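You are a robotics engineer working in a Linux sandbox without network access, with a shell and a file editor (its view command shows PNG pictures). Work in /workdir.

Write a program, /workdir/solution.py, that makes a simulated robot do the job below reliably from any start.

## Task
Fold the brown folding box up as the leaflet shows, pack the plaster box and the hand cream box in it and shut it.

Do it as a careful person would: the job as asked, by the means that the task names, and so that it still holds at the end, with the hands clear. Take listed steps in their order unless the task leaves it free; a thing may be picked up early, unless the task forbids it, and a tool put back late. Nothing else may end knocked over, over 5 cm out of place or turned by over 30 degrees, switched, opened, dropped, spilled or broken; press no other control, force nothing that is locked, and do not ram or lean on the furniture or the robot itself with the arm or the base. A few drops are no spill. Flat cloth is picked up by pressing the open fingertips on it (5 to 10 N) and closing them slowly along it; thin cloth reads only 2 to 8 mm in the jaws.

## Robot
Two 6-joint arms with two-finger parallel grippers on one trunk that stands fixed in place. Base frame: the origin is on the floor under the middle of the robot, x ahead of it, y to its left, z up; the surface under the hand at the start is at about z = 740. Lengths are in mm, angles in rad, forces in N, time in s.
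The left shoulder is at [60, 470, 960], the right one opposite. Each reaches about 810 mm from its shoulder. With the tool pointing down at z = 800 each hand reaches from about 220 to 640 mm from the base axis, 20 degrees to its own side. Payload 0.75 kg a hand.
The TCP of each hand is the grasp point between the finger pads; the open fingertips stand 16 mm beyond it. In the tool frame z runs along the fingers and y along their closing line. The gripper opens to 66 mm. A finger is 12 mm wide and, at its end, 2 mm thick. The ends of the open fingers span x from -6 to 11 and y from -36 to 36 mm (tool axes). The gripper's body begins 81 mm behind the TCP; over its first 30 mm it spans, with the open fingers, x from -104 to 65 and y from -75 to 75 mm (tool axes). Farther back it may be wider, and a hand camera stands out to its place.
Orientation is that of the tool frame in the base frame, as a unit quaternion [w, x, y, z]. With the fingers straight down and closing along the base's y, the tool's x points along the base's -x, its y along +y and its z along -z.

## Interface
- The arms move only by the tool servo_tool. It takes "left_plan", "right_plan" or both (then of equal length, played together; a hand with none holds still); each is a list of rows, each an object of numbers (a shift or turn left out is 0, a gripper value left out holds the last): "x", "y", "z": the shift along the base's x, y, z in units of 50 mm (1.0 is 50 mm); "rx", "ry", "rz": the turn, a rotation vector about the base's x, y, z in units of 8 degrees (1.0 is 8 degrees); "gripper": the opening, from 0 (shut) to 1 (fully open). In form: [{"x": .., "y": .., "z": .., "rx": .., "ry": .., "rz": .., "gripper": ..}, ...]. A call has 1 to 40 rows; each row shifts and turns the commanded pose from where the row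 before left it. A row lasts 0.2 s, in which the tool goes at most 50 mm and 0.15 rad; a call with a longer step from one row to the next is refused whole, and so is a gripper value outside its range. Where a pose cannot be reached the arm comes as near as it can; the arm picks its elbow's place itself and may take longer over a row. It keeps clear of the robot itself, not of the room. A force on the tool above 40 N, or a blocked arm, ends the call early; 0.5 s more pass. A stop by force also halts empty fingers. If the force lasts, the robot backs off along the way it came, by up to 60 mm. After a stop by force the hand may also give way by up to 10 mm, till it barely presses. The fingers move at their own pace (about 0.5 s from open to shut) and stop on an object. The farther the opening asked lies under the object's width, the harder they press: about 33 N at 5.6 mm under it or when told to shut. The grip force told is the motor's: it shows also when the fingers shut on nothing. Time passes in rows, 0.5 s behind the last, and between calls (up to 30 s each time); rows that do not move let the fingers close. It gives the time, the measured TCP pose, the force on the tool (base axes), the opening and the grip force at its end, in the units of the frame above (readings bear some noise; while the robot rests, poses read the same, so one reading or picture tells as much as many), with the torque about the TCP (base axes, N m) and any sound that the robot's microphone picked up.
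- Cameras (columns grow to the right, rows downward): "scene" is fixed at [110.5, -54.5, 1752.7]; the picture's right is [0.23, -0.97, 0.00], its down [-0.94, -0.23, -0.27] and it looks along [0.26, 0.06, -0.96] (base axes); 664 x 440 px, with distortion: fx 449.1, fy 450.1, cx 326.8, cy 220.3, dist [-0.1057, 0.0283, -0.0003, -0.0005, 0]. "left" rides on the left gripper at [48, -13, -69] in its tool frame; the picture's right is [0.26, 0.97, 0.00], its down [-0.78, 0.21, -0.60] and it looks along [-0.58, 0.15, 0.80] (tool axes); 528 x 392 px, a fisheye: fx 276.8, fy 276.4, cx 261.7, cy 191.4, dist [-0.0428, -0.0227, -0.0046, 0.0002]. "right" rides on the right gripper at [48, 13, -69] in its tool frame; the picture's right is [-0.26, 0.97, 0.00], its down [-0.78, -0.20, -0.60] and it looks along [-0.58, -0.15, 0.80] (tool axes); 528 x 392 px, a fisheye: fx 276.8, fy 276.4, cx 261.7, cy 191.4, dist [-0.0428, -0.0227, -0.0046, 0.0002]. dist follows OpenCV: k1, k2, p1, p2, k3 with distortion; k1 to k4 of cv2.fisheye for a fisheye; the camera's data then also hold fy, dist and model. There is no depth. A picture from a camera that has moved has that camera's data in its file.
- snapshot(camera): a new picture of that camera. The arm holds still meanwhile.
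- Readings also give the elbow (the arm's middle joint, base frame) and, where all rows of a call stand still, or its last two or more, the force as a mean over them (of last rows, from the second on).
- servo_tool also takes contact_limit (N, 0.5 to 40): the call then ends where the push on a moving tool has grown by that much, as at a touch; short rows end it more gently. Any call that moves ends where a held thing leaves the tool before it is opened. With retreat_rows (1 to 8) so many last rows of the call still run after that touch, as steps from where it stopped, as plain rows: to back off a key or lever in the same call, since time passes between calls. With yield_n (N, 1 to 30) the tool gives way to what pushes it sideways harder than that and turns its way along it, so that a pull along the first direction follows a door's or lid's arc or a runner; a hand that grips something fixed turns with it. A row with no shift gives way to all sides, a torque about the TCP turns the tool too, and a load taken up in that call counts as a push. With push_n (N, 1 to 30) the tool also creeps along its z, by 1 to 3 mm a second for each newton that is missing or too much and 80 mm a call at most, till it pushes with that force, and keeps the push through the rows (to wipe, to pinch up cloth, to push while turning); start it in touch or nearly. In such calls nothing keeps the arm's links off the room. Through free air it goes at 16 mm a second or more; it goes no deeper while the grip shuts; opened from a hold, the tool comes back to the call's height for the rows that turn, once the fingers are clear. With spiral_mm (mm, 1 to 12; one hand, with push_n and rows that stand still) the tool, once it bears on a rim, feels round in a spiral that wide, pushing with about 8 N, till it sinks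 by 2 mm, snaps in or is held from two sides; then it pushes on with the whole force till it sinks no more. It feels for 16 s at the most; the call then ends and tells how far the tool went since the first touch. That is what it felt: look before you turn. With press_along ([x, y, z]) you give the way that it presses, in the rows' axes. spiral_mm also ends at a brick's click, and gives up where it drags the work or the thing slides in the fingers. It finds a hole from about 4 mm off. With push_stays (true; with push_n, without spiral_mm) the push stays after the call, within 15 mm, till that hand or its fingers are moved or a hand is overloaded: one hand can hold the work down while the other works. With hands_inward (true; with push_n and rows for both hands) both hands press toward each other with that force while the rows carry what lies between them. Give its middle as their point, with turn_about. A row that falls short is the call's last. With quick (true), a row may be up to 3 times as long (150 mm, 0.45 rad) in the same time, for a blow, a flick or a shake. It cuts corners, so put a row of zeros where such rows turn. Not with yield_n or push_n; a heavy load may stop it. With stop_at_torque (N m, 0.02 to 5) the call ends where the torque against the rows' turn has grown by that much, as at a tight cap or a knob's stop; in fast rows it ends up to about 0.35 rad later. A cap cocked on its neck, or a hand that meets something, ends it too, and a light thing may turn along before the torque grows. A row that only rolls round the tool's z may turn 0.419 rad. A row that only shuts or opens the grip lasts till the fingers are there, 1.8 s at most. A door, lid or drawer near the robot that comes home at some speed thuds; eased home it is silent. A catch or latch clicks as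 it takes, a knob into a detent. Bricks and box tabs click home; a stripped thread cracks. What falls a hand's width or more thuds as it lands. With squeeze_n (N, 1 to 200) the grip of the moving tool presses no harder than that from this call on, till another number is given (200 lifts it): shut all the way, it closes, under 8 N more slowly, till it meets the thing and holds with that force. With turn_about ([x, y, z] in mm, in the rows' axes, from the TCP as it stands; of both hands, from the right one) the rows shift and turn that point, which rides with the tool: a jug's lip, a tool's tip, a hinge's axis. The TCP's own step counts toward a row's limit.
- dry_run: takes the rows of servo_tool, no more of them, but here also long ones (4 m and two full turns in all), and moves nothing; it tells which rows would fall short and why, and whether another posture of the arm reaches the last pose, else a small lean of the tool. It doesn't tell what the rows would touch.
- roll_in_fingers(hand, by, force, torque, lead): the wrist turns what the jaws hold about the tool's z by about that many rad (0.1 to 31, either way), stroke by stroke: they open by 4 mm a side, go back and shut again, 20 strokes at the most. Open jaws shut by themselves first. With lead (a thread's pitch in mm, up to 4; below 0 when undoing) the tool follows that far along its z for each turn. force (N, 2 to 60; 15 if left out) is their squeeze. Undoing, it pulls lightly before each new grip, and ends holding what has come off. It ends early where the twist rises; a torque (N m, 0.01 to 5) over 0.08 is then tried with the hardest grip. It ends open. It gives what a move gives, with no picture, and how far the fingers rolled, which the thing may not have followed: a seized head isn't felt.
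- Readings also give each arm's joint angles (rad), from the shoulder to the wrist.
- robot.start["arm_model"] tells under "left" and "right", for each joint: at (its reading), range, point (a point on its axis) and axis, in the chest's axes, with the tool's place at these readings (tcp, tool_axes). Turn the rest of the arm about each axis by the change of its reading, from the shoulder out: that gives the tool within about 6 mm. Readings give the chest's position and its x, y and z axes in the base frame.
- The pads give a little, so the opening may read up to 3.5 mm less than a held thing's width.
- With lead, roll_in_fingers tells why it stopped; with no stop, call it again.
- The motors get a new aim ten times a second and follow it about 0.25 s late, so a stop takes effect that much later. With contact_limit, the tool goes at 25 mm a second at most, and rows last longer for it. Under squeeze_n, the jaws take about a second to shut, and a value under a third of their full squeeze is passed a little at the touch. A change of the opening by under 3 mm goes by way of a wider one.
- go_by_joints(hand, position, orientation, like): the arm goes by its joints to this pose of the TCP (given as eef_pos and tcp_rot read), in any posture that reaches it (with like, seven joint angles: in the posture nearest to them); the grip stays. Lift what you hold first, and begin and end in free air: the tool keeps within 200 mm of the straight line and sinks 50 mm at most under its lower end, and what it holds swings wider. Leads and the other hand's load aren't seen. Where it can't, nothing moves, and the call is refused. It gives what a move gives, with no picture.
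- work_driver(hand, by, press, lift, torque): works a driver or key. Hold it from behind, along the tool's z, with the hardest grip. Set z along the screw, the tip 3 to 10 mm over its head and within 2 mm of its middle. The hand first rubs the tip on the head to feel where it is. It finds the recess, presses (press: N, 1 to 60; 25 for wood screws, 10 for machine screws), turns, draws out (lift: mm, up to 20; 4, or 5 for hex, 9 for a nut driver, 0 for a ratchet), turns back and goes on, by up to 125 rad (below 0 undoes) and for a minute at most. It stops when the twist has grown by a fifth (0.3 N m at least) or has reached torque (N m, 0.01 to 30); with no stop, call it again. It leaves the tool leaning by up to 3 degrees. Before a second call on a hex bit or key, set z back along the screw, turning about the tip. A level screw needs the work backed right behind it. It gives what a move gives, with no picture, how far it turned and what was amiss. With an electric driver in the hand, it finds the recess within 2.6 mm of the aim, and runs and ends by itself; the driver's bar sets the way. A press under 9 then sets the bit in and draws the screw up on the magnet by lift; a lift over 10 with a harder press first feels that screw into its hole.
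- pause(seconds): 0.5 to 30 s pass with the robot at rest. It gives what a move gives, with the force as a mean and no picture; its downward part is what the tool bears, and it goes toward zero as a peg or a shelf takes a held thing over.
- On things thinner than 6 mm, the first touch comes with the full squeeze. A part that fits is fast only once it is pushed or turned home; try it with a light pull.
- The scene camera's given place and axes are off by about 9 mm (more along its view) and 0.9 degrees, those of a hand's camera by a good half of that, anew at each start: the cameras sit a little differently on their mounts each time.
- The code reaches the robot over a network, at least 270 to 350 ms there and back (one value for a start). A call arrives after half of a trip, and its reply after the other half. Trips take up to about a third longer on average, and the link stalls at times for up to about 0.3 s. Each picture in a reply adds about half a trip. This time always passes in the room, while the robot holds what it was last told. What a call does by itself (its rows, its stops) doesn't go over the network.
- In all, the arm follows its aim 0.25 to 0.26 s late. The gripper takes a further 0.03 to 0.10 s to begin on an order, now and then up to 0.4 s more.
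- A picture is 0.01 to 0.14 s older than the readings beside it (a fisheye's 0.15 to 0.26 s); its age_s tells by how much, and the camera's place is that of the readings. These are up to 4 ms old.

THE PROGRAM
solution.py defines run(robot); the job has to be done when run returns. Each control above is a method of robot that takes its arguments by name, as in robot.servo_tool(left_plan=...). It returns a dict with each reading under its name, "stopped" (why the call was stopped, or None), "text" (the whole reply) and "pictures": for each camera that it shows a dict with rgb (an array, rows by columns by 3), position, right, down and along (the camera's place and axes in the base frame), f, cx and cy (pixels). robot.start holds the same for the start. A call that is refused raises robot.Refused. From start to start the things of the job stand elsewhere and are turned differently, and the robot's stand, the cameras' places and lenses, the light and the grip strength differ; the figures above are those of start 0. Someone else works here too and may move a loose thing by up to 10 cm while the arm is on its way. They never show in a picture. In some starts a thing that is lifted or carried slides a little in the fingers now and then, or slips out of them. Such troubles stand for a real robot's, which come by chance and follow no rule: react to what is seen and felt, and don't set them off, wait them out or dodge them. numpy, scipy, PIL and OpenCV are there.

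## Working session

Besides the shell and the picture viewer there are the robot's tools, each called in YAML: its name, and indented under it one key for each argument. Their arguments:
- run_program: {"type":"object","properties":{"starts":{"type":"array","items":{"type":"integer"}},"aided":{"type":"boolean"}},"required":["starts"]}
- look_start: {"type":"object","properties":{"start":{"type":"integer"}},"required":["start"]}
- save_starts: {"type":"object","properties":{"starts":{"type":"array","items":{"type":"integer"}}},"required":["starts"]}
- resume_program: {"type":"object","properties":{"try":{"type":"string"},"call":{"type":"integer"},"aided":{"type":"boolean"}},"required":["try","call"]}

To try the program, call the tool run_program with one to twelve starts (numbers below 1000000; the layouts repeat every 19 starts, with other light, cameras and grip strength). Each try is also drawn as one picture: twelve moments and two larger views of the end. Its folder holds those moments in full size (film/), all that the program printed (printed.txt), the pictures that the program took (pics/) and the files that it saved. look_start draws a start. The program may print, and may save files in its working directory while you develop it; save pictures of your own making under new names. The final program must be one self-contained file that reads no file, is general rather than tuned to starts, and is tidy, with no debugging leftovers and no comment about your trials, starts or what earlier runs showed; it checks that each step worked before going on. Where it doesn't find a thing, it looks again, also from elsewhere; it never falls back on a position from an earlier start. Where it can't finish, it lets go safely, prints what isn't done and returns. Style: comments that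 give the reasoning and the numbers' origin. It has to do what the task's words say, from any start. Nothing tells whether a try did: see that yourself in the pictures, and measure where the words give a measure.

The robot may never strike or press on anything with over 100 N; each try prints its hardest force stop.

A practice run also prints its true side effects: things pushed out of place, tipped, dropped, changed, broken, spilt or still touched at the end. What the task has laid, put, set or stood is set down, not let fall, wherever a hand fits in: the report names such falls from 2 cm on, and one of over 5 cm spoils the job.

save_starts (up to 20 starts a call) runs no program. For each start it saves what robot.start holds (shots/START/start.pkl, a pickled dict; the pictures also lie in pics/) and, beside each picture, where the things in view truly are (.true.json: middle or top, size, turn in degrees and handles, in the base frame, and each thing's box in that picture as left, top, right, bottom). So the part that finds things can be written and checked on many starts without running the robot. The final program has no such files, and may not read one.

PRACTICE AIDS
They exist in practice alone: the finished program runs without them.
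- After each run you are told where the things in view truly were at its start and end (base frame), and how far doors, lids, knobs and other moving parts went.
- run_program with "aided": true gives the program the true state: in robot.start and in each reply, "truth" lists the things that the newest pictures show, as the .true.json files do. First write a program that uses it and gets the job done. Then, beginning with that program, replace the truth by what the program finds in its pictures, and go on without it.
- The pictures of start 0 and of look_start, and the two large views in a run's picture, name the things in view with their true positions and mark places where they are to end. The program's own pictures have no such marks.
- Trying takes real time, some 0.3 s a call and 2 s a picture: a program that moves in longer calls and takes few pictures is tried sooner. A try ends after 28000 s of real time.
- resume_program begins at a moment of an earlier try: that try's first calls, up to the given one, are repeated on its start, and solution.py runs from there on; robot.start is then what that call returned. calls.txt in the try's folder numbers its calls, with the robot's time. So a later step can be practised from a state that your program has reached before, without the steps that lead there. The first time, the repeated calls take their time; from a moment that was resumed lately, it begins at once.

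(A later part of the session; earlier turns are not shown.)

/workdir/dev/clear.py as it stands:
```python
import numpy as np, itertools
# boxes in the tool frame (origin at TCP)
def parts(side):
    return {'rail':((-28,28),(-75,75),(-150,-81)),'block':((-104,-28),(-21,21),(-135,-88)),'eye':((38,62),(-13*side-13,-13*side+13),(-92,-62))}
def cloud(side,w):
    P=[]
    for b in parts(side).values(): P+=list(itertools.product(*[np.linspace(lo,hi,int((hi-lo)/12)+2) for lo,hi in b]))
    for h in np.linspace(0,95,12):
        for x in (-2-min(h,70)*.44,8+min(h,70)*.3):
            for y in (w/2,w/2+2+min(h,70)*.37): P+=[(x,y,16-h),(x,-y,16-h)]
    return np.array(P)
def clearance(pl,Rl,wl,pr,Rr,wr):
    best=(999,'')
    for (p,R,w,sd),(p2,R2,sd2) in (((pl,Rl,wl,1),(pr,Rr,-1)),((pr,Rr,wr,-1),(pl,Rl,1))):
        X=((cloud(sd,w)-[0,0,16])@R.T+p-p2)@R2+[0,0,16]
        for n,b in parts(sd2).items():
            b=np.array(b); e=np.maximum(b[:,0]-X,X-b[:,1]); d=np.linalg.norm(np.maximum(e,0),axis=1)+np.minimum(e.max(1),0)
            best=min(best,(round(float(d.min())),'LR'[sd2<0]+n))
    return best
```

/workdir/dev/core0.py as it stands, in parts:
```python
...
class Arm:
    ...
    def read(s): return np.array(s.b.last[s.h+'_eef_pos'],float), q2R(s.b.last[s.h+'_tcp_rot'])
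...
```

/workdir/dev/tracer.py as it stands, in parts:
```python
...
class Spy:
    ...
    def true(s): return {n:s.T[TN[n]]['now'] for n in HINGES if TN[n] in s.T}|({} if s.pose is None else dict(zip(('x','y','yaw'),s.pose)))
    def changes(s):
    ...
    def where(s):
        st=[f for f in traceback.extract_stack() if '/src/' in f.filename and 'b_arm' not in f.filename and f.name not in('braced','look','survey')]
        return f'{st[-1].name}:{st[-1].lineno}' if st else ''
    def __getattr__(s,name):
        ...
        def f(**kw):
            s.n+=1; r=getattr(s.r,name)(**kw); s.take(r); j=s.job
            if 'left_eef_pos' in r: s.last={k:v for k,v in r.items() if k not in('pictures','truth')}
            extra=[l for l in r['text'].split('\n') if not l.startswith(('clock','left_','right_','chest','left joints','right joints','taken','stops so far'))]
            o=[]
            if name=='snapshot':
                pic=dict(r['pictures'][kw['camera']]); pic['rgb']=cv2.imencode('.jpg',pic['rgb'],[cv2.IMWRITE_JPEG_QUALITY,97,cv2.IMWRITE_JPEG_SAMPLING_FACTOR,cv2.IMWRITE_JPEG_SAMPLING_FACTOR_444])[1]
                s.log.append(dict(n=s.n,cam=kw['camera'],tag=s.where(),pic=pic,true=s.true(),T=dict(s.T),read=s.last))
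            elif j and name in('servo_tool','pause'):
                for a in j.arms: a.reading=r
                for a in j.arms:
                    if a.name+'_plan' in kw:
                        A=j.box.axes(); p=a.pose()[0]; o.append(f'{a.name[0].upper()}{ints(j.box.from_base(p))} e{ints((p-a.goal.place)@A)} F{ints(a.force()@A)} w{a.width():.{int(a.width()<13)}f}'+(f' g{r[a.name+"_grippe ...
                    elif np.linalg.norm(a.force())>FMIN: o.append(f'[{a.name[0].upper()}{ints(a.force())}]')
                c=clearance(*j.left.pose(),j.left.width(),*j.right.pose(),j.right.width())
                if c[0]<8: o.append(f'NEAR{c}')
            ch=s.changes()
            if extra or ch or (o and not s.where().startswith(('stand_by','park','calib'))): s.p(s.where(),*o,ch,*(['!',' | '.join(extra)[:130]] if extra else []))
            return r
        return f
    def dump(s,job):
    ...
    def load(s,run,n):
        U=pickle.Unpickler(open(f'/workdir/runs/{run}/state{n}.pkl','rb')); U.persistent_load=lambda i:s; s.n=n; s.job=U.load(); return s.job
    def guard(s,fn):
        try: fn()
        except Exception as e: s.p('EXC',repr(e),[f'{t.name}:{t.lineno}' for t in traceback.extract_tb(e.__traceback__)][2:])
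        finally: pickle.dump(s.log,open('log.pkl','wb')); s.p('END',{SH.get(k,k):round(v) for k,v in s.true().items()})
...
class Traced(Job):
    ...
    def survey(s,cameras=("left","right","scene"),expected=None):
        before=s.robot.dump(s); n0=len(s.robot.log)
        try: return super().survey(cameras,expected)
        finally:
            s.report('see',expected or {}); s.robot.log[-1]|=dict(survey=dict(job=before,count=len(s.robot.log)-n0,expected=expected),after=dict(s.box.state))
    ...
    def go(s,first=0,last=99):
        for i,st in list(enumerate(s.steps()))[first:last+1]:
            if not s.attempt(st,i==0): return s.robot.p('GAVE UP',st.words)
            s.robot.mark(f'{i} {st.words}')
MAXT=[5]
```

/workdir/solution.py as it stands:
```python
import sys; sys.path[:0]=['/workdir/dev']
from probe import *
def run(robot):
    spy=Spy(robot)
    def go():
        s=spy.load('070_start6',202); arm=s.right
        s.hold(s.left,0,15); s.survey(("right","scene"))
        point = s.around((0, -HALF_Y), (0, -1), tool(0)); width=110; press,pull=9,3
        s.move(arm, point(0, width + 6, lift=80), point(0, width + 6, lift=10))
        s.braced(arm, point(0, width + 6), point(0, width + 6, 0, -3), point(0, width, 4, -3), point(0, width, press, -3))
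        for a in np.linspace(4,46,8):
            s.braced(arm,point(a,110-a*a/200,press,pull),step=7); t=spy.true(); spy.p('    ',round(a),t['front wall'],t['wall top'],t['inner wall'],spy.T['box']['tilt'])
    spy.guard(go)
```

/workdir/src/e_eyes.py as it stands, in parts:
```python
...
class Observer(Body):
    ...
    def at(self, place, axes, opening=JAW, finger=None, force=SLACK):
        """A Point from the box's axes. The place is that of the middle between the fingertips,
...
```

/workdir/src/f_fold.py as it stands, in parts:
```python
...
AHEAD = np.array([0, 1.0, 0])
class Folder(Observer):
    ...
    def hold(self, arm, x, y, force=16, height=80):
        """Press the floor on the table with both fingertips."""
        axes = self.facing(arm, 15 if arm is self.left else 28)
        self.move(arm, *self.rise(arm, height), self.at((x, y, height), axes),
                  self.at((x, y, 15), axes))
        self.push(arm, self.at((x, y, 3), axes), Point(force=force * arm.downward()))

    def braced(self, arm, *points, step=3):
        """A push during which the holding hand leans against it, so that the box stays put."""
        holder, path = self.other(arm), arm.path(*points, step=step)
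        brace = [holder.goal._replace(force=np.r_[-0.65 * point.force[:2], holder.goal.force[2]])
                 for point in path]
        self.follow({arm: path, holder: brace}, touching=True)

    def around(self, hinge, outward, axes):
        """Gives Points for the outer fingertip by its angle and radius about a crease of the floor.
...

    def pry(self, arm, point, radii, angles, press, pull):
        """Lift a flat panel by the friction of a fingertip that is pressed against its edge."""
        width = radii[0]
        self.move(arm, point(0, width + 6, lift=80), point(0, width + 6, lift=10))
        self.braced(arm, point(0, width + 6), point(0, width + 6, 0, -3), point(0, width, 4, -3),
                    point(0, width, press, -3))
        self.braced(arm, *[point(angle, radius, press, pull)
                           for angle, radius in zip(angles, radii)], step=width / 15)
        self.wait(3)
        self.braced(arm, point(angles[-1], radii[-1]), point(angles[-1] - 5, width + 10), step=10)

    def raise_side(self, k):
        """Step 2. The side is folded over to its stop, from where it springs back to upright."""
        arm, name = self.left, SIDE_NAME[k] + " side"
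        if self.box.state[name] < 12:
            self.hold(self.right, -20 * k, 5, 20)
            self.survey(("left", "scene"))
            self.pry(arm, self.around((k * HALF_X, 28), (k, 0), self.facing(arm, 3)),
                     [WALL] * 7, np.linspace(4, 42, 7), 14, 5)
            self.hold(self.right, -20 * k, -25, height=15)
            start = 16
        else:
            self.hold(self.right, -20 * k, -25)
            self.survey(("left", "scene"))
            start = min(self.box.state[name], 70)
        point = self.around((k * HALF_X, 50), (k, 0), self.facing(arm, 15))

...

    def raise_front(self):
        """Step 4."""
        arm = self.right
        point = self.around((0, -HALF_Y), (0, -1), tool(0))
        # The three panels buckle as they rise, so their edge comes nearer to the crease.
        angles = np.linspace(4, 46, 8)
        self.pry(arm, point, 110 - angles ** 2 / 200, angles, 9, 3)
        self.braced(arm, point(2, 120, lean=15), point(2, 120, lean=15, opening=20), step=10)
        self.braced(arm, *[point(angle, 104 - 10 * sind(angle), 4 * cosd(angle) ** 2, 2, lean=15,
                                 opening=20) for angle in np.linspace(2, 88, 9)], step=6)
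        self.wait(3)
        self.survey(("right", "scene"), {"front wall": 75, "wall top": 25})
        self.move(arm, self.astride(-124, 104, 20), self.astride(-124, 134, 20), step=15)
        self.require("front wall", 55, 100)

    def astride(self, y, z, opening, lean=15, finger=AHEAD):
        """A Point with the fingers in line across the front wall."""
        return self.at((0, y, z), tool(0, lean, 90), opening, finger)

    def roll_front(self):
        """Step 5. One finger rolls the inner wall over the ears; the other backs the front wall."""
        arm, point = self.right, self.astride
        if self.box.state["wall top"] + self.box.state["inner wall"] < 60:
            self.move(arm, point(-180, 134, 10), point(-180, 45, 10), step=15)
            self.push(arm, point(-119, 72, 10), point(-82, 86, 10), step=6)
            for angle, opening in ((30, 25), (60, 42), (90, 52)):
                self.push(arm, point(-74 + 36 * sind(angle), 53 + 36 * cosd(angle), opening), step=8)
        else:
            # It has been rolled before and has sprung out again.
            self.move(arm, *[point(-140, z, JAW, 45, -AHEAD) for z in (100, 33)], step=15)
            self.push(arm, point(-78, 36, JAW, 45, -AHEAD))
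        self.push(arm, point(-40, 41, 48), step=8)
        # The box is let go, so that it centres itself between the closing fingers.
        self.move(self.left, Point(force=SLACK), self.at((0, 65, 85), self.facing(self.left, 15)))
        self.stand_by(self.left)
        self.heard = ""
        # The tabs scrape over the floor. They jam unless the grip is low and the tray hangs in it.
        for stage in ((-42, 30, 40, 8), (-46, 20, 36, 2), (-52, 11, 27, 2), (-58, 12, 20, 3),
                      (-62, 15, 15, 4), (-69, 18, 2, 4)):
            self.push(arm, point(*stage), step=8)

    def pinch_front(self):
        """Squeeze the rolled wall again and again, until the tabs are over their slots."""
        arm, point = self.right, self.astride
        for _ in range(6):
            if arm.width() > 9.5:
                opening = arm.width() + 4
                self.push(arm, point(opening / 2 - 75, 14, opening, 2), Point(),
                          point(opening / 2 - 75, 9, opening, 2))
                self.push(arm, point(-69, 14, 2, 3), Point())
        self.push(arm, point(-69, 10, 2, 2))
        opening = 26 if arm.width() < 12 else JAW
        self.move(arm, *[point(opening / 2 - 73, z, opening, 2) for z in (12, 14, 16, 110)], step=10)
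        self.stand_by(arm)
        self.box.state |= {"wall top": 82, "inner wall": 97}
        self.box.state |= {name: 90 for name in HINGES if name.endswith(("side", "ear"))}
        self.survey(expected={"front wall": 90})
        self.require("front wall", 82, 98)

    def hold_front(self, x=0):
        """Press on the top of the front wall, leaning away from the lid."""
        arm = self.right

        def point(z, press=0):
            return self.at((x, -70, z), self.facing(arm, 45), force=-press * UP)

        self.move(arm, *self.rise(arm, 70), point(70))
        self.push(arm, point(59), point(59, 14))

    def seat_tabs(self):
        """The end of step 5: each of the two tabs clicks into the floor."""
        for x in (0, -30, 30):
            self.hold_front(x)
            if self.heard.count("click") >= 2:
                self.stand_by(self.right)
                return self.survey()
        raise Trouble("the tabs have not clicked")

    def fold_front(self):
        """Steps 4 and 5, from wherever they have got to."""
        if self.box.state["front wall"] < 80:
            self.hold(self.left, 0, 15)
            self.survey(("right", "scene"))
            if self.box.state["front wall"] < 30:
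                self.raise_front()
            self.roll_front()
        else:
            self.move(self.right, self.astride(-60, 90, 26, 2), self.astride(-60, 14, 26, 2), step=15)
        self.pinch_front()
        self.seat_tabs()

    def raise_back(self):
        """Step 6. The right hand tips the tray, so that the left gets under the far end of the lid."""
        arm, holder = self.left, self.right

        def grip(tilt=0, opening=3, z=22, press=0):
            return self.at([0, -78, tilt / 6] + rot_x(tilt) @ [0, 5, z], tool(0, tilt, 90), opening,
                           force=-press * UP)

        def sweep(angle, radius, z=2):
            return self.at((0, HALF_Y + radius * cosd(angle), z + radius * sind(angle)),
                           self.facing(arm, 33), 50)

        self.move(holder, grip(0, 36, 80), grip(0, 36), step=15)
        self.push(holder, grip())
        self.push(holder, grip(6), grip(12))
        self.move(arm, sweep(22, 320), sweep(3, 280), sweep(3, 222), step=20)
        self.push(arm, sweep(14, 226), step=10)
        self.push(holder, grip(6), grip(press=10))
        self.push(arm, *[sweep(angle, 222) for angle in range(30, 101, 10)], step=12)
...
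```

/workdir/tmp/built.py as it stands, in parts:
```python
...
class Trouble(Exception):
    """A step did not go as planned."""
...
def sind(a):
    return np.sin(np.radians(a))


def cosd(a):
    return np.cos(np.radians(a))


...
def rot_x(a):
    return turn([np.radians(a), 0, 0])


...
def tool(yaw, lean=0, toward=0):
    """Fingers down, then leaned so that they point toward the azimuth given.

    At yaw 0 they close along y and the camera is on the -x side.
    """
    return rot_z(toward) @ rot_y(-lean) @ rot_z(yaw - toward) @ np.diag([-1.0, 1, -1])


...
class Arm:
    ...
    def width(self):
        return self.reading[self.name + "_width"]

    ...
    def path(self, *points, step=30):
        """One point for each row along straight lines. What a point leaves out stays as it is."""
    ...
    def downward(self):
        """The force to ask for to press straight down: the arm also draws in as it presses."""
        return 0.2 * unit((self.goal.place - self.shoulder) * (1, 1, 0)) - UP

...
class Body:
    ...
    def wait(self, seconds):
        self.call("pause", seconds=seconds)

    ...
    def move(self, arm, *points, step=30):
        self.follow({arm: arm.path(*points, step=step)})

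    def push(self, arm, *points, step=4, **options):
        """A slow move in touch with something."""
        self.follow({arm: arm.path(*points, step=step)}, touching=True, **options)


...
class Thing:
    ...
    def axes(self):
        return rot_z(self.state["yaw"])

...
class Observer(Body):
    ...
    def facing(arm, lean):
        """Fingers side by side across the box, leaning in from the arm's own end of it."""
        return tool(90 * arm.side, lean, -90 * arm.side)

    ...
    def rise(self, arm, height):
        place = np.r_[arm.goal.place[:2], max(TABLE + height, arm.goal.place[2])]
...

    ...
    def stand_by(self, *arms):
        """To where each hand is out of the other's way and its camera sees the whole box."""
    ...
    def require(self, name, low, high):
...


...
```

```bash
cd /workdir; python3 - <<'EOF'
import re
p='src/f_fold.py'; t=open(p).read()
a=t.index('    def pry('); b=t.index('    def raise_side(')
t=t[:a]+'''    def pry(self, arm, point, width, height):
        """Lift a flat panel by the friction of a fingertip that is pressed against its edge.

        A new crease gives at 5 N on the edge, which a press of 14 N carries without a slip.
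        """
        self.move(arm, point(0, width + 6, lift=80), point(0, width + 6, lift=10))
        self.braced(arm, point(0, width + 6), point(0, width + 6, 0, -3), point(0, width, 4, -3),
                    point(0, width, 14, -3))
        self.braced(arm, *[point(angle, width, 14, 5) for angle in np.linspace(4, height, 7)],
                    step=width / 15)
        self.wait(3)
        self.braced(arm, point(height, width), point(height - 5, width + 10), step=10)

'''+t[b:]
t=t.replace('''self.facing(arm, 3)),
                     [WALL] * 7, np.linspace(4, 42, 7), 14, 5)''','''self.facing(arm, 3)), WALL, 42)''')
a=t.index('    def raise_front('); b=t.index('        self.wait(3)\n        self.survey(("right", "scene"), {"front wall": 75')
t=t[:a]+'''    def raise_front(self):
        """Step 4. The inner wall is bent up first, so that a finger gets under it."""
        arm = self.right
        if self.box.state["wall top"] + self.box.state["inner wall"] < 12:
            self.pry(arm, self.around((0, -HALF_Y - WALL), (0, -1), tool(0)), 57, 50)
        point = self.around((0, -HALF_Y), (0, -1), tool(0))
        self.braced(arm, point(20, 128, lean=15), point(2, 120, lean=15),
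                    point(2, 120, lean=15, opening=20), step=10)
        self.braced(arm, *[point(angle, 102 - 12 * sind(angle), 4 * cosd(angle) ** 2, 2, lean=15,
                                 opening=20) for angle in np.linspace(2, 88, 9)], step=6)
'''+t[b:]
a=t.index('    def pinch_front('); b=t.index('    def hold_front(')
t=t[:a]+'''    def seat_tabs(self):
        """The fingers slide down the wall that they pinch and drag the two tabs into their slots."""
        arm = self.right
        self.push(arm, self.astride(-69, 10, 2, 2), self.astride(-67.4, 10, 5.2, 2))
        for force in (8, 12, 16, 20):
            if self.heard.count("click") < 2 and arm.force()[2] < 27:
                self.push(arm, Point(force=force * arm.downward()))
                self.wait(1.5)
        self.push(arm, Point(force=SLACK))
        return self.heard.count("click") >= 2

    def lock_front(self):
        """The end of step 5. The wall is squeezed again and again, until the tabs are home."""
        arm, point = self.right, self.astride
        for _ in range(6):
            # Three layers of card between the jaws mean that the tabs are over their slots.
            if arm.width() < 3 * CARD + 0.5 and self.seat_tabs():
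                break
            opening = arm.width() + 4
            self.push(arm, point(opening / 2 - 75, 14, opening, 2), Point(),
                      point(opening / 2 - 75, 9, opening, 2))
            self.push(arm, point(-69, 14, 2, 3), Point())
        else:
            self.move(arm, *[point(-50, z, JAW, 2) for z in (12, 14, 16, 110)], step=10)
            raise Trouble("the tabs have not clicked")
        self.move(arm, *[point(-60, z, 26, 2) for z in (12, 14, 16, 110)], step=10)
        self.stand_by(arm)
        self.box.state |= {"wall top": 82, "inner wall": 97}
        self.box.state |= {name: 90 for name in HINGES if name.endswith(("side", "ear"))}
        self.survey(expected={"front wall": 90})
        self.require("front wall", 82, 98)

    def fold_front(self):
        """Steps 4 and 5, from wherever they have got to."""
        if self.box.state["front wall"] < 80:
            self.hold(self.left, 0, 15, 19)
            self.survey(("right", "scene"))
            if self.box.state["front wall"] < 30:
                self.raise_front()
            self.roll_front()
        else:
            self.move(self.right, self.astride(-60, 90, 26, 2), self.astride(-60, 14, 26, 2), step=15)
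        self.lock_front()

    def hold_front(self):
        """Press on the top of the front wall, leaning away from the lid."""
        arm = self.right

        def point(z, press=0):
            return self.at((0, -70, z), self.facing(arm, 45), force=-press * UP)

        self.move(arm, *self.rise(arm, 70), point(70))
        self.push(arm, point(59), point(59, 14))

'''+t[t.index('    def raise_back('):]
open(p,'w').write(t)
p='dev/tracer.py'; t=open(p).read()
t=t.replace("            ch=s.changes()\n","""            ch=s.changes()
            if s.where().startswith(('seat','lock')) and 'front wall' in s.true():
                t=s.true(); f,a,b=t['front wall'],t['wall top'],t['inner wall']; ch+=f' tab y{-53*cosd(f)-7*cosd(f+a)-53*cosd(f+a+b):.1f} z{1.5+53*sind(f)+7*sind(f+a)+53*sind(f+a+b):.2f}'
""")
open(p,'w').write(t)
EOF
cat > tmp/sol_res.py <<'EOF'
import sys; sys.path[:0]=['/workdir/dev']
from tracer import *
def run(robot):
    spy=Spy(robot); spy.guard(lambda:spy.load(RUN,N).go(FIRST,LASTSTEP))
EOF
cat > dev/res <<'EOF'
#!/bin/bash
# res run n first last
(cat /workdir/tmp/sol_res.py; echo "RUN,N,FIRST,LASTSTEP='$1',$2,$3,$4; MAXT[0]=${5:-1}") > /workdir/solution.py
EOF
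chmod +x dev/res; dev/res 070_start6 202 7 7
```

```text
(no output)
```

resume_program:
  try: "070_start6"
  call: 202
  aided: true

```text
start 6: the program ran to its end; ended at 928 s after 200 calls; force stops 0; side effects: none; picture: runs/074_start6/film.png
truly, at the start (base frame, mm): brown folding box middle [412.0, 75.0, 741.0], turned 28.0 degrees; plaster box middle [567.0, -120.0, 751.0], turned -144.0 degrees; brown folding box inside top [412.0, 77.0, 743.0], turned 28.0 degrees; hand cream box middle [478.0, -262.0, 753.0], turned 107.0 degrees; brown folding box left front ear middle [360.0, -68.0, 741.0], turned to -0.0 degrees (shut 90.0, open 0.0); brown folding box back wall middle [364.0, 167.0, 741.0], turned to -0.0 degrees (shut 90.0, open 0.0); brown folding box left back ear middle [265.0, 113.0, 741.0], turned to 0.0 degrees (shut 90.0, open 0.0); yellow-taped parcel middle [338.0, -385.0, 761.0], turned -93.0 degrees; brown folding box inner wall middle [488.0, -68.0, 741.0], turned to -0.0 degrees (shut 90.0, open 0.0); brown folding box lid middle [319.0, 253.0, 741.0], turned to -0.0 degrees (shut 90.0, open 0.0); brown folding box left lid wing middle [227.0, 209.0, 741.0], turned to 0.0 degrees (shut 90.0, open 0.0); brown folding box wall top middle [475.0, -42.0, 741.0], turned to -0.0 degrees (shut 90.0, open 0.0); brown folding box left side middle [312.0, 23.0, 741.0], turned to -0.0 degrees (shut 90.0, open 0.0); brown folding box front wall middle [461.0, -16.0, 741.0], turned to -0.0 degrees (shut 90.0, open 0.0); brown folding box right back ear middle [465.0, 219.0, 741.0], turned to 0.0 degrees (shut 90.0, open 0.0); brown folding box right lid wing middle [408.0, 304.0, 741.0], turned to 0.0 degrees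 (shut 90.0, open 0.0)
truly, at the end (base frame, mm): brown folding box middle [393.0, 63.0, 742.0], turned 3.0 degrees; plaster box middle [567.0, -120.0, 751.0], turned -144.0 degrees; brown folding box inside top [393.0, 65.0, 743.0], turned 3.0 degrees; hand cream box middle [478.0, -262.0, 753.0], turned 107.0 degrees; brown folding box inner wall middle [398.0, -21.0, 798.0], turned to 75.9 degrees (shut 90.0, open 0.0); brown folding box wall top middle [399.0, -46.0, 787.0], turned to 33.5 degrees (shut 90.0, open 0.0); brown folding box front wall middle [398.0, -30.0, 763.0], turned to 52.2 degrees (shut 90.0, open 0.0); brown folding box right front ear middle [453.0, -7.0, 767.0], turned to 89.3 degrees (shut 90.0, open 0.0); brown folding box left front ear middle [341.0, -14.0, 767.0], turned to 88.5 degrees (shut 90.0, open 0.0); brown folding box left back ear middle [332.0, 135.0, 767.0], turned to 85.8 degrees (shut 90.0, open 0.0); brown folding box back wall middle [387.0, 166.0, 742.0], turned to -0.0 degrees (shut 90.0, open 0.0); brown folding box right back ear middle [445.0, 141.0, 767.0], turned to 87.7 degrees (shut 90.0, open 0.0); brown folding box lid middle [382.0, 264.0, 741.0], turned to 0.0 degrees (shut 90.0, open 0.0); brown folding box right side middle [479.0, 68.0, 768.0], turned to 91.7 degrees (shut 90.0, open 0.0); brown folding box left side middle [307.0, 58.0, 768.0], turned to 91.7 degrees (shut 90.0, open 0.0); brown folding box left lid wing middle [279.0, 262.0, 742.0], turned to 0.2 degrees (shut 90.0, open 0.0)
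truly, parts that move: brown folding box left front ear turns from 90 (shut) to 0 (open) degrees: -0 at the start, -0 to 90.1 on the way, 88.5 at the end; brown folding box back wall turns from 90 (shut) to 0 (open) degrees: -0 at the start, -3.1 to 0.9 on the way, -0 at the end; brown folding box left back ear turns from 90 (shut) to 0 (open) degrees: 0 at the start, 0 to 87.5 on the way, 85.8 at the end; brown folding box inner wall turns from 90 (shut) to 0 (open) degrees: -0 at the start, -0 to 134.3 on the way, 75.9 at the end; brown folding box lid turns from 90 (shut) to 0 (open) degrees: -0 at the start, -1.8 to 1 on the way, 0 at the end; brown folding box left lid wing turns from 90 (shut) to 0 (open) degrees: 0 at the start, 0 to 0.3 on the way, 0.2 at the end; brown folding box wall top turns from 90 (shut) to 0 (open) degrees: -0 at the start, -0.6 to 60.5 on the way, 33.5 at the end; brown folding box left side turns from 90 (shut) to 0 (open) degrees: -0 at the start, -0 to 91.7 on the way, 91.7 at the end
Trying to fold and lock the front wall: the tabs have not clicked.
Trying to fold and lock the front wall: the tabs have not clicked.
```

```bash
cd /workdir; W=150 dev/lg | sed 's/\[L([^)]*)\] //'
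```

```text
## /workdir/runs/074_start6
203 hold:71 L(-3,19,12) e(-3,1,-2) F(0,2,1) NS=89 NFE=87 NBE=88 FS=90 FFE=90 FBE=89 box(388,70,3,0) cream(478,-262,13,107,0) plaster(567,-120,11,-144,
204 hold:73 L(0,17,2) e(0,-1,0) F(1,-1,29) 
206    see err [-5.1 -3.1  0.1] 97/97 176/182
207 pry:103 R(1,-159,14) e(-2,1,0) F(1,0,1) 
208 pry:104 L(0,18,2) e(0,0,0) F(0,13,18) R(4,-153,3) e(1,1,0) F(-2,-20,0) 
209 pry:106 L(0,18,2) e(0,0,0) F(3,2,17) R(-11,-115,44) e(-14,18,-3) F(-4,-3,1) inner=16 box(388,73,3,0)
210 pry:108 
211 pry:109 L(0,18,2) e(0,0,0) F(4,-7,27) R(4,-143,50) e(1,1,-1) F(4,4,-2) 
212 raise_front:196 L(0,18,2) e(0,0,0) F(-1,0,20) R(4,-184,7) e(1,3,0) F(2,3,-2) w20 inner=10
213 raise_front:198 L(0,18,2) e(0,0,0) F(1,-3,26) R(5,-67,97) e(2,3,4) F(-3,-4,2) w20 front=64 top=14 inner=42
214 raise_front:200 
216    see err [-5.  -3.5  0.1] front 64/65~1 top 53/14~2 27/28 143/152
217 raise_front:202 R(6,-132,132) e(3,1,1) F(1,-1,-3) w20 front=34 top=4 inner=21
218 roll_front:213 R(3,-186,43) e(0,-1,-1) F(1,0,1) w10.1 
219 roll_front:214 R(5,-89,82) e(2,-2,-3) F(-3,-4,0) w10.0 front=76 top=7 inner=27 NFE=88
220 roll_front:216 R(6,-70,79) e(3,-2,-2) F(-5,-6,1) w25 front=90 top=11 inner=31 NFE=90
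221 roll_front:216 R(6,-63,67) e(3,0,2) F(-4,-6,4) w42 top=23 inner=46
222 roll_front:216 R(7,-62,49) e(4,1,3) F(2,0,5) w52 top=28 inner=71
223 roll_front:221 R(6,-62,38) e(3,2,3) F(0,0,4) w48 inner=90
224 roll_front:223 L(2,67,84) e(2,-1,0) F(3,-2,-2) inner=91
226 roll_front:229 R(5,-59,30) e(2,2,3) F(-4,-3,4) w38 front=85 top=26 inner=108
227 roll_front:229 R(5,-60,22) e(2,4,3) F(-4,-4,2) w34 front=88 top=24 inner=120
228 roll_front:229 R(5,-64,11) e(2,1,1) F(-2,-2,0) w29 g3 front=90 top=22 inner=130 ! stopped in row 2 (right hand): the held thing left the tool; the
229 roll_front:229 L(-1,118,126) e(-1,0,-2) F(-3,2,0) R(2,-63,12) e(-1,2,1) F(3,5,-2) w26 g4 inner=134 back=-2 box(385,74,3,2)
230 roll_front:229 R(3,-68,12) e(0,0,0) F(5,4,0) w22 g16 top=28 lid=-2 box(386,72,3,10)
231 roll_front:229 R(3,-70,15) e(0,0,1) F(4,4,-2) w17 g12 top=40 inner=128 box(386,72,3,6)
232 roll_front:229 R(3,-70,19) e(0,0,1) F(-1,-1,-2) w8.6 g20 top=55 inner=124 box(386,75,3,5)
233 seat_tabs:234 R(3,-69,10) e(0,1,0) F(-3,-4,1) w8.2 g20 top=58 inner=121 box(386,77,2,3) tab y6.5 z5.13
234 seat_tabs:237 R(1,-71,5) e(-2,-1,-5) F(1,0,7) w8.2 g19 box(384,74,3,2) tab y6.6 z5.07
235 seat_tabs:238  tab y6.6 z5.03
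236 seat_tabs:237 R(2,-72,5) e(-1,-2,-5) F(2,3,2) w8.2 g19  tab y6.6 z5.02
237 seat_tabs:238  tab y6.6 z5.01
238 seat_tabs:237 R(1,-72,5) e(-2,-2,-5) F(0,1,1) w8.2 g19  tab y6.5 z5.00
239 seat_tabs:238  tab y6.5 z4.99
240 seat_tabs:237 R(1,-73,5) e(-2,-3,-5) F(0,1,6) w8.2 g19 box(384,72,3,1) tab y6.5 z4.98
241 seat_tabs:238  tab y6.5 z4.98
242 seat_tabs:239 R(4,-69,12) e(1,1,2) F(-1,0,-2) w8.2 g19 top=60 box(388,77,2,2) tab y6.5 z4.97
243 lock_front:250 R(2,-76,7) e(-1,-1,-2) F(-3,-3,1) w12.4 g4 top=53 back=0 lid=-0 box(386,68,2,0) tab y10.0 z5.84
244 lock_front:252 R(2,-68,16) e(-1,2,2) F(1,2,-1) w8.7 g14 top=58 box(384,78,3,3) tab y6.6 z5.15
245 seat_tabs:234 R(3,-69,10) e(0,1,0) F(-3,-5,1) w8.4 g24  tab y6.5 z5.05
246 seat_tabs:237 R(1,-71,6) e(-2,-1,-4) F(-2,-1,12) w8.1 g24 back=-2 box(385,74,3,1) tab y6.6 z5.03
247 seat_tabs:238  tab y6.5 z5.01
248 seat_tabs:237 R(1,-72,6) e(-2,-2,-4) F(-3,-2,2) w8.1 g24  tab y6.5 z5.00
249 seat_tabs:238  tab y6.5 z4.99
250 seat_tabs:237 R(2,-72,6) e(-1,-2,-4) F(-1,0,4) w8.1 g24  tab y6.6 z4.99
251 seat_tabs:238  tab y6.6 z4.99
252 seat_tabs:237 R(2,-73,6) e(-1,-3,-4) F(-2,-2,6) w8.1 g24 top=60 tab y6.5 z4.98
253 seat_tabs:238 inner=120 tab y6.5 z4.96
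254 seat_tabs:239 R(3,-70,11) e(0,0,1) F(1,2,-2) w8.1 g24  tab y6.5 z4.96
255 lock_front:250 R(2,-76,6) e(-1,-1,-3) F(-4,-4,0) w11.0 g7 top=53 inner=123 box(386,68,3,0) tab y9.2 z5.73
256 lock_front:252 R(2,-68,15) e(-1,2,2) F(2,2,-4) w8.5 g13 top=58 inner=121 NS=90 box(384,77,3,3) tab y6.6 z5.11
257 seat_tabs:234 R(2,-68,9) e(-1,2,-1) F(-4,-5,0) w8.4 g19  tab y6.6 z5.05
258 seat_tabs:237 R(1,-71,5) e(-2,-1,-5) F(1,1,14) w8.5 g19 box(385,74,3,1) tab y6.5 z5.03
259 seat_tabs:238 [R(1,2,13)]  tab y6.5 z4.97
260 seat_tabs:237 R(2,-71,7) e(-1,-1,-3) F(-1,-3,0) w8.5 g20  tab y6.5 z4.96
261 seat_tabs:238  tab y6.5 z4.96
262 seat_tabs:237 R(1,-72,5) e(-2,-2,-5) F(1,1,10) w8.5 g19  tab y6.5 z4.96
263 seat_tabs:238 top=60 tab y6.6 z4.93
264 seat_tabs:237 R(1,-73,5) e(-2,-3,-5) F(0,0,9) w8.5 g20 box(384,72,3,1) tab y6.6 z4.93
265 seat_tabs:238  tab y6.6 z4.93
266 seat_tabs:239 R(5,-68,13) e(2,2,3) F(0,-1,-3) w8.5 g19 box(388,78,2,2) tab y6.6 z4.93
267 lock_front:250 R(1,-76,7) e(-2,-1,-2) F(-2,-2,0) w12.5 g3 top=52 back=0 box(386,68,2,0) tab y10.4 z5.90
268 lock_front:252 R(4,-67,16) e(1,3,2) F(0,0,-2) w8.4 g17 top=58 back=-2 box(386,78,3,4) tab y6.5 z5.15
269 seat_tabs:234 R(1,-69,10) e(-2,1,0) F(-3,-4,0) w8.4 g17 box(384,76,3,3) tab y6.5 z5.07
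270 seat_tabs:237 R(1,-70,6) e(-2,0,-4) F(2,4,12) w8.4 g18 box(384,75,2,1) tab y6.5 z5.03
271 seat_tabs:238 [R(1,4,13)] top=60 tab y6.5 z4.96
272 seat_tabs:237 R(1,-71,6) e(-2,-1,-4) F(-1,1,6) w8.4 g17  tab y6.5 z4.96
273 seat_tabs:238  tab y6.6 z4.94
274 seat_tabs:237 R(1,-71,5) e(-2,-1,-4) F(1,1,5) w8.4 g17  tab y6.6 z4.94
275 seat_tabs:238  tab y6.6 z4.94
276 seat_tabs:237 R(1,-72,5) e(-2,-2,-5) F(-2,0,12) w8.4 g18  tab y6.6 z4.94
277 seat_tabs:238  tab y6.6 z4.93
278 seat_tabs:239 R(4,-69,11) e(1,1,1) F(-1,0,-2) w8.4 g18 box(387,77,3,2) tab y6.6 z4.93
279 lock_front:250 R(2,-75,5) e(-1,0,-3) F(1,2,4) w11.7 g4 top=53 back=-0 box(385,69,3,0) tab y9.5 z5.73
280 lock_front:252 R(3,-68,14) e(0,2,0) F(1,1,-3) w7.9 g33 top=58 box(385,78,3,4) tab y6.6 z5.18
281 seat_tabs:234 R(2,-68,9) e(-1,2,-1) F(-4,-3,1) w8.4 g18  tab y6.6 z5.08
282 seat_tabs:237 R(0,-71,5) e(-3,-1,-5) F(-3,-2,8) w8.4 g18 box(384,74,3,2) tab y6.6 z5.05
283 seat_tabs:238 top=59 tab y6.6 z5.01
284 seat_tabs:237 R(2,-71,5) e(-1,-1,-5) F(-1,0,1) w8.4 g18  tab y6.5 z5.00
285 seat_tabs:238  tab y6.5 z5.00
286 seat_tabs:237 R(2,-72,5) e(-1,-2,-5) F(3,4,10) w8.4 g17  tab y6.5 z4.99
287 seat_tabs:238  tab y6.6 z4.98
288 seat_tabs:237 R(1,-73,5) e(-2,-3,-5) F(0,0,7) w8.4 g17 box(384,72,3,1) tab y6.5 z4.97
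289 seat_tabs:238  tab y6.5 z4.96
290 seat_tabs:239 R(3,-69,11) e(0,1,1) F(2,3,-2) w8.4 g18 box(386,76,3,2) tab y6.5 z4.96
291 lock_front:250 R(3,-75,7) e(0,0,-2) F(-2,0,3) w11.8 g3 top=54 box(387,69,3,0) tab y9.1 z5.61
292 lock_front:252 R(4,-66,17) e(1,4,3) F(1,0,-2) w8.5 g13 top=58 box(387,80,3,3) tab y6.5 z5.11
293 seat_tabs:234 R(4,-68,11) e(1,2,2) F(0,1,0) w8.1 g20 box(387,78,3,2) tab y6.5 z5.05
294 seat_tabs:237 R(2,-70,7) e(-1,0,-3) F(1,2,13) w8.2 g19 back=-2 box(385,75,3,1) tab y6.6 z5.02
295 seat_tabs:238 [R(1,2,13)]  tab y6.5 z4.97
296 seat_tabs:237 R(1,-71,7) e(-2,-1,-3) F(4,7,8) w8.2 g20  tab y6.5 z4.96
297 seat_tabs:238  tab y6.5 z4.96
298 seat_tabs:237 R(1,-72,7) e(-2,-2,-3) F(-2,-3,14) w8.2 g19 top=60 tab y6.6 z4.94
299 seat_tabs:238 [R(-2,-2,16)]  tab y6.6 z4.93
300 seat_tabs:237 R(1,-71,6) e(-2,-1,-3) F(-4,-5,18) w8.2 g19 inner=119 tab y6.6 z4.92
301 seat_tabs:238 [R(-3,-5,20)]  tab y6.6 z4.91
302 seat_tabs:239 R(5,-68,16) e(2,2,6) F(-1,-1,-3) w8.2 g19 box(388,78,3,1) tab y6.6 z4.91
303 lock_front:250 R(2,-75,8) e(-1,0,-1) F(-3,-4,3) w12.5 g3 top=52 inner=122 back=0 box(385,68,3,0) tab y10.4 z5.91
304 lock_front:252 R(3,-68,15) e(0,2,1) F(1,1,-2) w8.5 g18 top=58 box(385,78,3,3) tab y6.6 z5.16
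305 lock_front:254 R(5,-82,110) e(2,1,1) F(0,1,-1) front=52 top=33 inner=76 NFE=88 box(387,70,3,0) tab y17.3 z67.00
305 TROUBLE Trouble('the tabs have not clicked') ['fold_front:273', 'lock_front:255']
306 let_go:52 L(1,118,127) e(1,1,-1) F(3,-2,-2) 
307 let_go:54 L(0,180,190) e(0,-1,-1) F(0,0,-3) 
308 let_go:52 R(1,-82,108) e(-2,1,-1) F(5,5,-1) 
309 let_go:54 R(3,-87,199) e(0,0,0) F(-5,-6,-2) 
313    see err [-5.4 -3.   0.1] front 51/52~1 top 103/33~6 inner 0/76~8 113/118 59/62 198/201
314 hold:71 L(-2,19,15) e(-2,1,1) F(1,0,1) 
315 hold:73 L(0,19,2) e(0,1,0) F(1,0,29) 
317    see err [-5.2 -2.5 -0. ] 52/53 182/185
318 roll_front:219 R(2,-117,56) e(-1,-1,-1) F(-1,-1,1) 
319 roll_front:220 R(5,-56,58) e(2,-1,-2) F(-3,-5,2) front=87
320 roll_front:221 R(3,-61,37) e(0,2,2) F(-3,-3,2) w48 front=77 top=38 inner=86
321 roll_front:223 L(1,66,85) e(1,-2,1) F(2,-3,-1) 
323 roll_front:229 R(4,-58,35) e(1,4,7) F(-4,-5,7) w42 g11 front=82 top=19 inner=109 box(388,73,3,0)
324 roll_front:229 R(0,-62,13) e(-3,2,-6) F(4,5,0) w36 front=86 top=41 inner=104 box(387,68,2,0) ! stopped in row 2 (right hand): the held thing left 
325 roll_front:229 L(0,117,127) e(0,0,-1) F(-2,2,1) R(2,-65,20) e(-1,-1,1) F(0,0,0) w37 top=38 inner=106 box(390,65,2,1)
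326 roll_front:229 R(4,-67,14) e(1,-1,3) F(2,1,0) w26 front=89 inner=120 box(390,68,3,1)
327 roll_front:229 R(6,-68,22) e(3,0,10) F(3,4,-1) w24 top=42 box(393,68,3,2)
328 roll_front:229 R(3,-73,12) e(0,-3,-3) F(2,3,0) w18 g3 top=46 box(391,66,2,0)
329 roll_front:229 R(6,-69,27) e(3,1,9) F(0,0,-2) w8.4 g17 top=57 inner=122 back=-3 NFE=90 box(393,75,2,5)
330 seat_tabs:234 R(6,-69,20) e(3,1,11) F(-4,-4,0) w8.4 g16 top=59 box(393,74,2,3) tab y6.6 z5.09
331 seat_tabs:237 R(2,-73,11) e(-1,-3,1) F(0,1,10) w8.4 g16 inner=120 box(390,69,2,2) tab y6.6 z5.06
332 seat_tabs:238  tab y6.6 z5.02
333 seat_tabs:237 R(2,-73,11) e(-1,-3,1) F(-3,-4,7) w8.4 g16  tab y6.6 z5.01
334 seat_tabs:238  tab y6.5 z4.99
335 seat_tabs:237 R(3,-73,10) e(0,-3,1) F(0,0,15) w8.4 g17  tab y6.6 z4.99
336 seat_tabs:238 [R(0,0,16)]  tab y6.6 z4.94
337 seat_tabs:237 R(3,-73,10) e(0,-3,1) F(1,0,18) w8.4 g17 back=-1 tab y6.6 z4.93
338 seat_tabs:238 [R(1,1,19)] top=60 tab y6.6 z4.90
339 seat_tabs:239 R(5,-68,22) e(2,2,12) F(1,1,-2) w8.4 g18 box(392,75,2,2) tab y6.6 z4.90
340 lock_front:250 R(6,-77,15) e(3,-2,6) F(-3,-4,0) w11.4 g4 top=53 inner=123 box(393,65,3,1) tab y9.8 z5.83
341 lock_front:252 R(5,-69,21) e(2,1,7) F(1,2,-2) w8.6 g12 top=58 box(392,74,3,3) tab y6.6 z5.17
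342 seat_tabs:234 R(6,-70,20) e(3,0,10) F(-4,-5,0) w8.1 g24 inner=121 tab y6.5 z5.07
343 seat_tabs:237 R(3,-72,12) e(0,-2,2) F(3,2,8) w8.1 g24 box(390,71,3,2) tab y6.6 z5.06
344 seat_tabs:238  tab y6.6 z5.04
345 seat_tabs:237 R(3,-73,12) e(0,-3,2) F(-2,-3,7) w8.1 g24  tab y6.5 z5.03
346 seat_tabs:238  tab y6.6 z5.03
347 seat_tabs:237 R(3,-72,12) e(0,-2,2) F(1,1,17) w8.1 g24  tab y6.5 z5.02
348 seat_tabs:238 [R(1,1,16)] top=60 tab y6.6 z5.00
349 seat_tabs:237 R(3,-72,12) e(0,-2,2) F(1,0,17) w8.1 g24  tab y6.6 z4.99
350 seat_tabs:238 [R(1,0,18)]  tab y6.5 z4.97
351 seat_tabs:239 R(5,-69,20) e(2,1,10) F(0,-1,-3) w8.1 g24 box(392,75,3,2) tab y6.5 z4.96
352 lock_front:250 R(6,-78,15) e(3,-3,6) F(-1,-1,1) w11.2 g5 top=53 inner=123 box(393,63,2,0) tab y9.8 z5.82
353 lock_front:252 R(5,-69,23) e(2,1,9) F(-2,-1,-2) w8.1 g30 top=57 box(392,75,2,4) tab y6.5 z5.22
354 seat_tabs:234 R(6,-69,20) e(3,1,11) F(-4,-5,0) w8.5 g17 inner=121 tab y6.5 z5.11
355 seat_tabs:237 R(5,-70,14) e(2,0,5) F(3,4,11) w8.5 g17 top=59 box(391,73,3,2) tab y6.6 z5.06
356 seat_tabs:238  tab y6.5 z5.00
357 seat_tabs:237 R(4,-71,14) e(1,-1,4) F(2,2,15) w8.6 g18  tab y6.6 z4.99
358 seat_tabs:238 [R(2,3,13)]  tab y6.6 z4.94
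359 seat_tabs:237 R(4,-71,14) e(1,-1,4) F(-2,-1,13) w8.6 g18 inner=119 tab y6.6 z4.93
360 seat_tabs:238 [R(-2,-1,12)]  tab y6.6 z4.92
361 seat_tabs:237 R(4,-71,14) e(1,-1,4) F(0,1,20) w8.6 g18  tab y6.6 z4.91
362 seat_tabs:238 [R(-1,-1,16)] top=60 tab y6.5 z4.89
363 seat_tabs:239 R(5,-69,20) e(2,1,10) F(-1,0,-3) w8.6 g17  tab y6.6 z4.90
364 lock_front:250 R(4,-76,17) e(1,-1,8) F(-2,-3,2) w13 top=50 inner=123 NBE=86 box(391,65,2,0) tab y11.7 z6.25
365 lock_front:252 R(4,-70,22) e(1,0,8) F(-1,-1,-2) w8.5 g15 top=57 box(391,74,2,4) tab y6.7 z5.24
366 seat_tabs:234 R(6,-69,20) e(3,1,10) F(-3,-4,0) w8.2 g24 inner=121 tab y6.5 z5.11
367 seat_tabs:237 R(5,-70,16) e(2,0,7) F(4,4,12) w8.2 g25  tab y6.6 z5.08
368 seat_tabs:238 [R(3,4,14)] top=59 tab y6.6 z5.04
369 seat_tabs:237 R(5,-70,16) e(2,0,6) F(-3,-3,11) w8.2 g24 box(392,73,2,2) tab y6.6 z5.03
370 seat_tabs:238 [R(-3,-3,12)]  tab y6.5 z5.02
371 seat_tabs:237 R(5,-70,16) e(2,0,6) F(0,0,17) w8.3 g24  tab y6.5 z5.01
372 seat_tabs:238 [R(0,-1,15)]  tab y6.5 z4.99
373 seat_tabs:237 R(5,-70,16) e(2,0,6) F(-1,-1,20) w8.3 g24  tab y6.5 z4.98
374 seat_tabs:238 [R(-1,0,19)]  tab y6.5 z4.96
375 seat_tabs:239 R(6,-69,22) e(3,1,12) F(1,-1,-3) w8.3 g25 box(393,75,2,2) tab y6.6 z4.94
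376 lock_front:250 R(5,-76,18) e(2,-1,9) F(0,0,0) w12.7 top=53 back=1 box(393,64,3,1) tab y11.0 z5.89
377 lock_front:252 R(6,-68,25) e(3,2,11) F(-1,-3,-1) w8.5 g16 top=59 back=-2 box(393,75,3,3) tab y6.5 z5.08
378 seat_tabs:234 R(6,-69,20) e(3,1,10) F(-3,-4,0) w8.5 g16  tab y6.6 z5.05
379 seat_tabs:237 R(4,-71,14) e(1,-1,4) F(1,2,12) w8.5 g17 box(392,72,2,1) tab y6.6 z5.02
380 seat_tabs:238  tab y6.5 z4.99
381 seat_tabs:237 R(4,-71,14) e(1,-1,4) F(-2,-3,10) w8.5 g17  tab y6.5 z4.98
382 seat_tabs:238  tab y6.5 z4.97
383 seat_tabs:237 R(4,-71,14) e(1,-1,4) F(1,0,16) w8.5 g17 FBE=88 tab y6.5 z4.96
384 seat_tabs:238 [R(2,0,16)] inner=119 tab y6.6 z4.93
385 seat_tabs:237 R(4,-71,14) e(1,-1,4) F(-1,-1,16) w8.5 g17  tab y6.6 z4.92
386 seat_tabs:238 [R(-2,-1,16)] top=60 tab y6.6 z4.91
387 seat_tabs:239 R(5,-68,19) e(2,2,9) F(0,-1,-3) w8.5 g16 box(392,75,2,2) tab y6.6 z4.91
388 lock_front:250 R(3,-78,15) e(0,-3,6) F(-4,-4,0) w12.9 top=54 back=1 box(392,63,2,1) tab y10.9 z5.85
389 lock_front:252 R(6,-69,25) e(3,1,11) F(1,0,-1) w8.2 g15 top=58 back=-2 box(393,75,2,3) tab y6.6 z5.10
390 seat_tabs:234 R(5,-68,21) e(2,2,11) F(-4,-4,-1) w8.5 g24  tab y6.6 z5.05
391 seat_tabs:237 R(3,-71,12) e(0,-1,3) F(3,3,11) w8.5 g24 box(390,72,3,2) tab y6.5 z5.03
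392 seat_tabs:238  tab y6.5 z5.01
393 seat_tabs:237 R(3,-71,12) e(0,-1,3) F(-2,-2,8) w8.5 g25  tab y6.6 z5.01
394 seat_tabs:238  tab y6.5 z5.00
395 seat_tabs:237 R(3,-71,12) e(0,-1,2) F(-3,-2,13) w8.5 g24  tab y6.5 z4.99
396 seat_tabs:238 [R(-2,-3,13)]  tab y6.5 z4.98
397 seat_tabs:237 R(3,-71,12) e(0,-1,2) F(1,2,19) w8.5 g24  tab y6.5 z4.97
398 seat_tabs:238 [R(2,3,19)] top=60 tab y6.5 z4.93
399 seat_tabs:239 R(7,-70,20) e(4,0,10) F(0,0,-2) w8.5 g24 box(394,74,3,2) tab y6.6 z4.93
400 lock_front:250 R(5,-75,17) e(2,0,8) F(0,1,0) w12.7 top=54 back=1 box(393,65,3,1) tab y10.9 z5.80
401 lock_front:252 R(5,-70,22) e(2,0,8) F(-2,-1,-2) w8.7 g17 top=59 back=-2 box(392,74,3,2) tab y6.6 z5.06
402 lock_front:254 R(8,-82,121) e(5,1,12) F(0,0,-1) front=52 top=34 inner=76 back=-0 box(393,65,3,0) tab y17.3 z67.09
402 TROUBLE Trouble('the tabs have not clicked') ['fold_front:273', 'lock_front:255']
402 EXC SystemError('enough') ['go:104', 'attempt:68', 'let_go:100']
402 END {'front': 52, 'top': 34, 'inner': 76, 'back': 0, 'lid': 0, 'flap': 0, 'NS': 92, 'NFE': 88, 'NBE': 86, 'NW': 0, 'FS': 92, 'FFE': 89, 'FBE': 88,
Trying to fold and lock the front wall: the tabs have not clicked.
Trying to fold and lock the front wall: the tabs have not clicked.
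```

```bash
cd /workdir; python3 - <<'EOF'
p='src/f_fold.py'; t=open(p).read()
t=t.replace('''            self.push(arm, point(-119, 72, 10), point(-82, 86, 10), step=6)
            for angle, opening in ((30, 25), (60, 42), (90, 52)):
                self.push(arm, point(-74 + 36 * sind(angle), 53 + 36 * cosd(angle), opening), step=8)
''','''            self.push(arm, point(-119, 66, 10), point(-80, 75, 10), step=6)
            # Of the two creases the first has to give first: the finger starts close to them.
            for angle, radius, opening, force in ((25, 22, 16, 7), (50, 26, 29, 5), (70, 31, 42, 2),
                                                  (90, 37, 52, 0)):
                radial, along = rot_x(-angle) @ UP, self.box.axes() @ rot_x(-angle) @ AHEAD
                _, y, z = (0, -74, 53) + radius * radial
                self.braced(arm, point(y, z, opening)._replace(force=force * along), step=5)
''')
t=t.replace('''        self.push(arm, self.astride(-69, 10, 2, 2), self.astride(-67.4, 10, 5.2, 2))
        for force in (8, 12, 16, 20):''','''        self.push(arm, self.astride(-70, 4, 2, 2))
        for force in (8, 12, 16, 20, 24):''')
open(p,'w').write(t)
EOF
dev/res 070_start6 202 7 7 0
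```

```text
(no output)
```

resume_program:
  try: "070_start6"
  call: 202
  aided: true

```text
start 6: the program ran to its end; ended at 646 s after 50 calls; force stops 0; side effects: none; picture: runs/075_start6/film.png
truly, at the start (base frame, mm): brown folding box middle [412.0, 75.0, 741.0], turned 28.0 degrees; plaster box middle [567.0, -120.0, 751.0], turned -144.0 degrees; brown folding box inside top [412.0, 77.0, 743.0], turned 28.0 degrees; hand cream box middle [478.0, -262.0, 753.0], turned 107.0 degrees; brown folding box left front ear middle [360.0, -68.0, 741.0], turned to -0.0 degrees (shut 90.0, open 0.0); brown folding box back wall middle [364.0, 167.0, 741.0], turned to -0.0 degrees (shut 90.0, open 0.0); brown folding box left back ear middle [265.0, 113.0, 741.0], turned to 0.0 degrees (shut 90.0, open 0.0); yellow-taped parcel middle [338.0, -385.0, 761.0], turned -93.0 degrees; brown folding box inner wall middle [488.0, -68.0, 741.0], turned to -0.0 degrees (shut 90.0, open 0.0); brown folding box lid middle [319.0, 253.0, 741.0], turned to -0.0 degrees (shut 90.0, open 0.0); brown folding box left lid wing middle [227.0, 209.0, 741.0], turned to 0.0 degrees (shut 90.0, open 0.0); brown folding box wall top middle [475.0, -42.0, 741.0], turned to -0.0 degrees (shut 90.0, open 0.0); brown folding box left side middle [312.0, 23.0, 741.0], turned to -0.0 degrees (shut 90.0, open 0.0); brown folding box front wall middle [461.0, -16.0, 741.0], turned to -0.0 degrees (shut 90.0, open 0.0); brown folding box right back ear middle [465.0, 219.0, 741.0], turned to 0.0 degrees (shut 90.0, open 0.0); brown folding box right lid wing middle [408.0, 304.0, 741.0], turned to 0.0 degrees (shut 90.0, open 0.0)
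truly, at the end (base frame, mm): brown folding box middle [388.0, 77.0, 742.0], turned 3.0 degrees; plaster box middle [567.0, -120.0, 751.0], turned -144.0 degrees; brown folding box inside top [388.0, 79.0, 743.0], turned 3.0 degrees; hand cream box middle [478.0, -262.0, 753.0], turned 107.0 degrees; brown folding box wall top middle [392.0, 4.0, 795.0], turned to 80.7 degrees (shut 90.0, open 0.0); brown folding box front wall middle [392.0, 0.0, 768.0], turned to 89.5 degrees (shut 90.0, open 0.0); brown folding box inner wall middle [392.0, 7.0, 769.0], turned to 98.4 degrees (shut 90.0, open 0.0); brown folding box left back ear middle [327.0, 149.0, 768.0], turned to 86.4 degrees (shut 90.0, open 0.0); brown folding box right back ear middle [442.0, 154.0, 768.0], turned to 88.3 degrees (shut 90.0, open 0.0); brown folding box back wall middle [383.0, 180.0, 742.0], turned to -0.2 degrees (shut 90.0, open 0.0); brown folding box left front ear middle [335.0, 1.0, 768.0], turned to 89.6 degrees (shut 90.0, open 0.0); brown folding box right front ear middle [449.0, 7.0, 768.0], turned to 89.6 degrees (shut 90.0, open 0.0); brown folding box lid middle [378.0, 278.0, 741.0], turned to 0.1 degrees (shut 90.0, open 0.0); brown folding box left lid wing middle [276.0, 276.0, 742.0], turned to 0.1 degrees (shut 90.0, open 0.0); brown folding box left side middle [302.0, 73.0, 768.0], turned to 90.0 degrees (shut 90.0, open 0.0); brown folding box right lid wing middle [480.0, 287.0, 742.0], turned to 0.1 degrees (shut 90.0, open 0.0)
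truly, parts that move: brown folding box left front ear turns from 90 (shut) to 0 (open) degrees: -0 at the start, -0 to 93.1 on the way, 89.6 at the end; brown folding box back wall turns from 90 (shut) to 0 (open) degrees: -0 at the start, -1.6 to 0.8 on the way, -0.2 at the end; brown folding box left back ear turns from 90 (shut) to 0 (open) degrees: 0 at the start, 0 to 87.5 on the way, 86.4 at the end; brown folding box inner wall turns from 90 (shut) to 0 (open) degrees: -0 at the start, -0 to 109.2 on the way, 98.4 at the end; brown folding box lid turns from 90 (shut) to 0 (open) degrees: -0 at the start, -0.5 to 0.3 on the way, 0.1 at the end; brown folding box left lid wing turns from 90 (shut) to 0 (open) degrees: 0 at the start, 0 to 0.2 on the way, 0.1 at the end; brown folding box wall top turns from 90 (shut) to 0 (open) degrees: -0 at the start, -0.7 to 96.8 on the way, 80.7 at the end; brown folding box left side turns from 90 (shut) to 0 (open) degrees: -0 at the start, -0 to 90 on the way, 90 at the end
```

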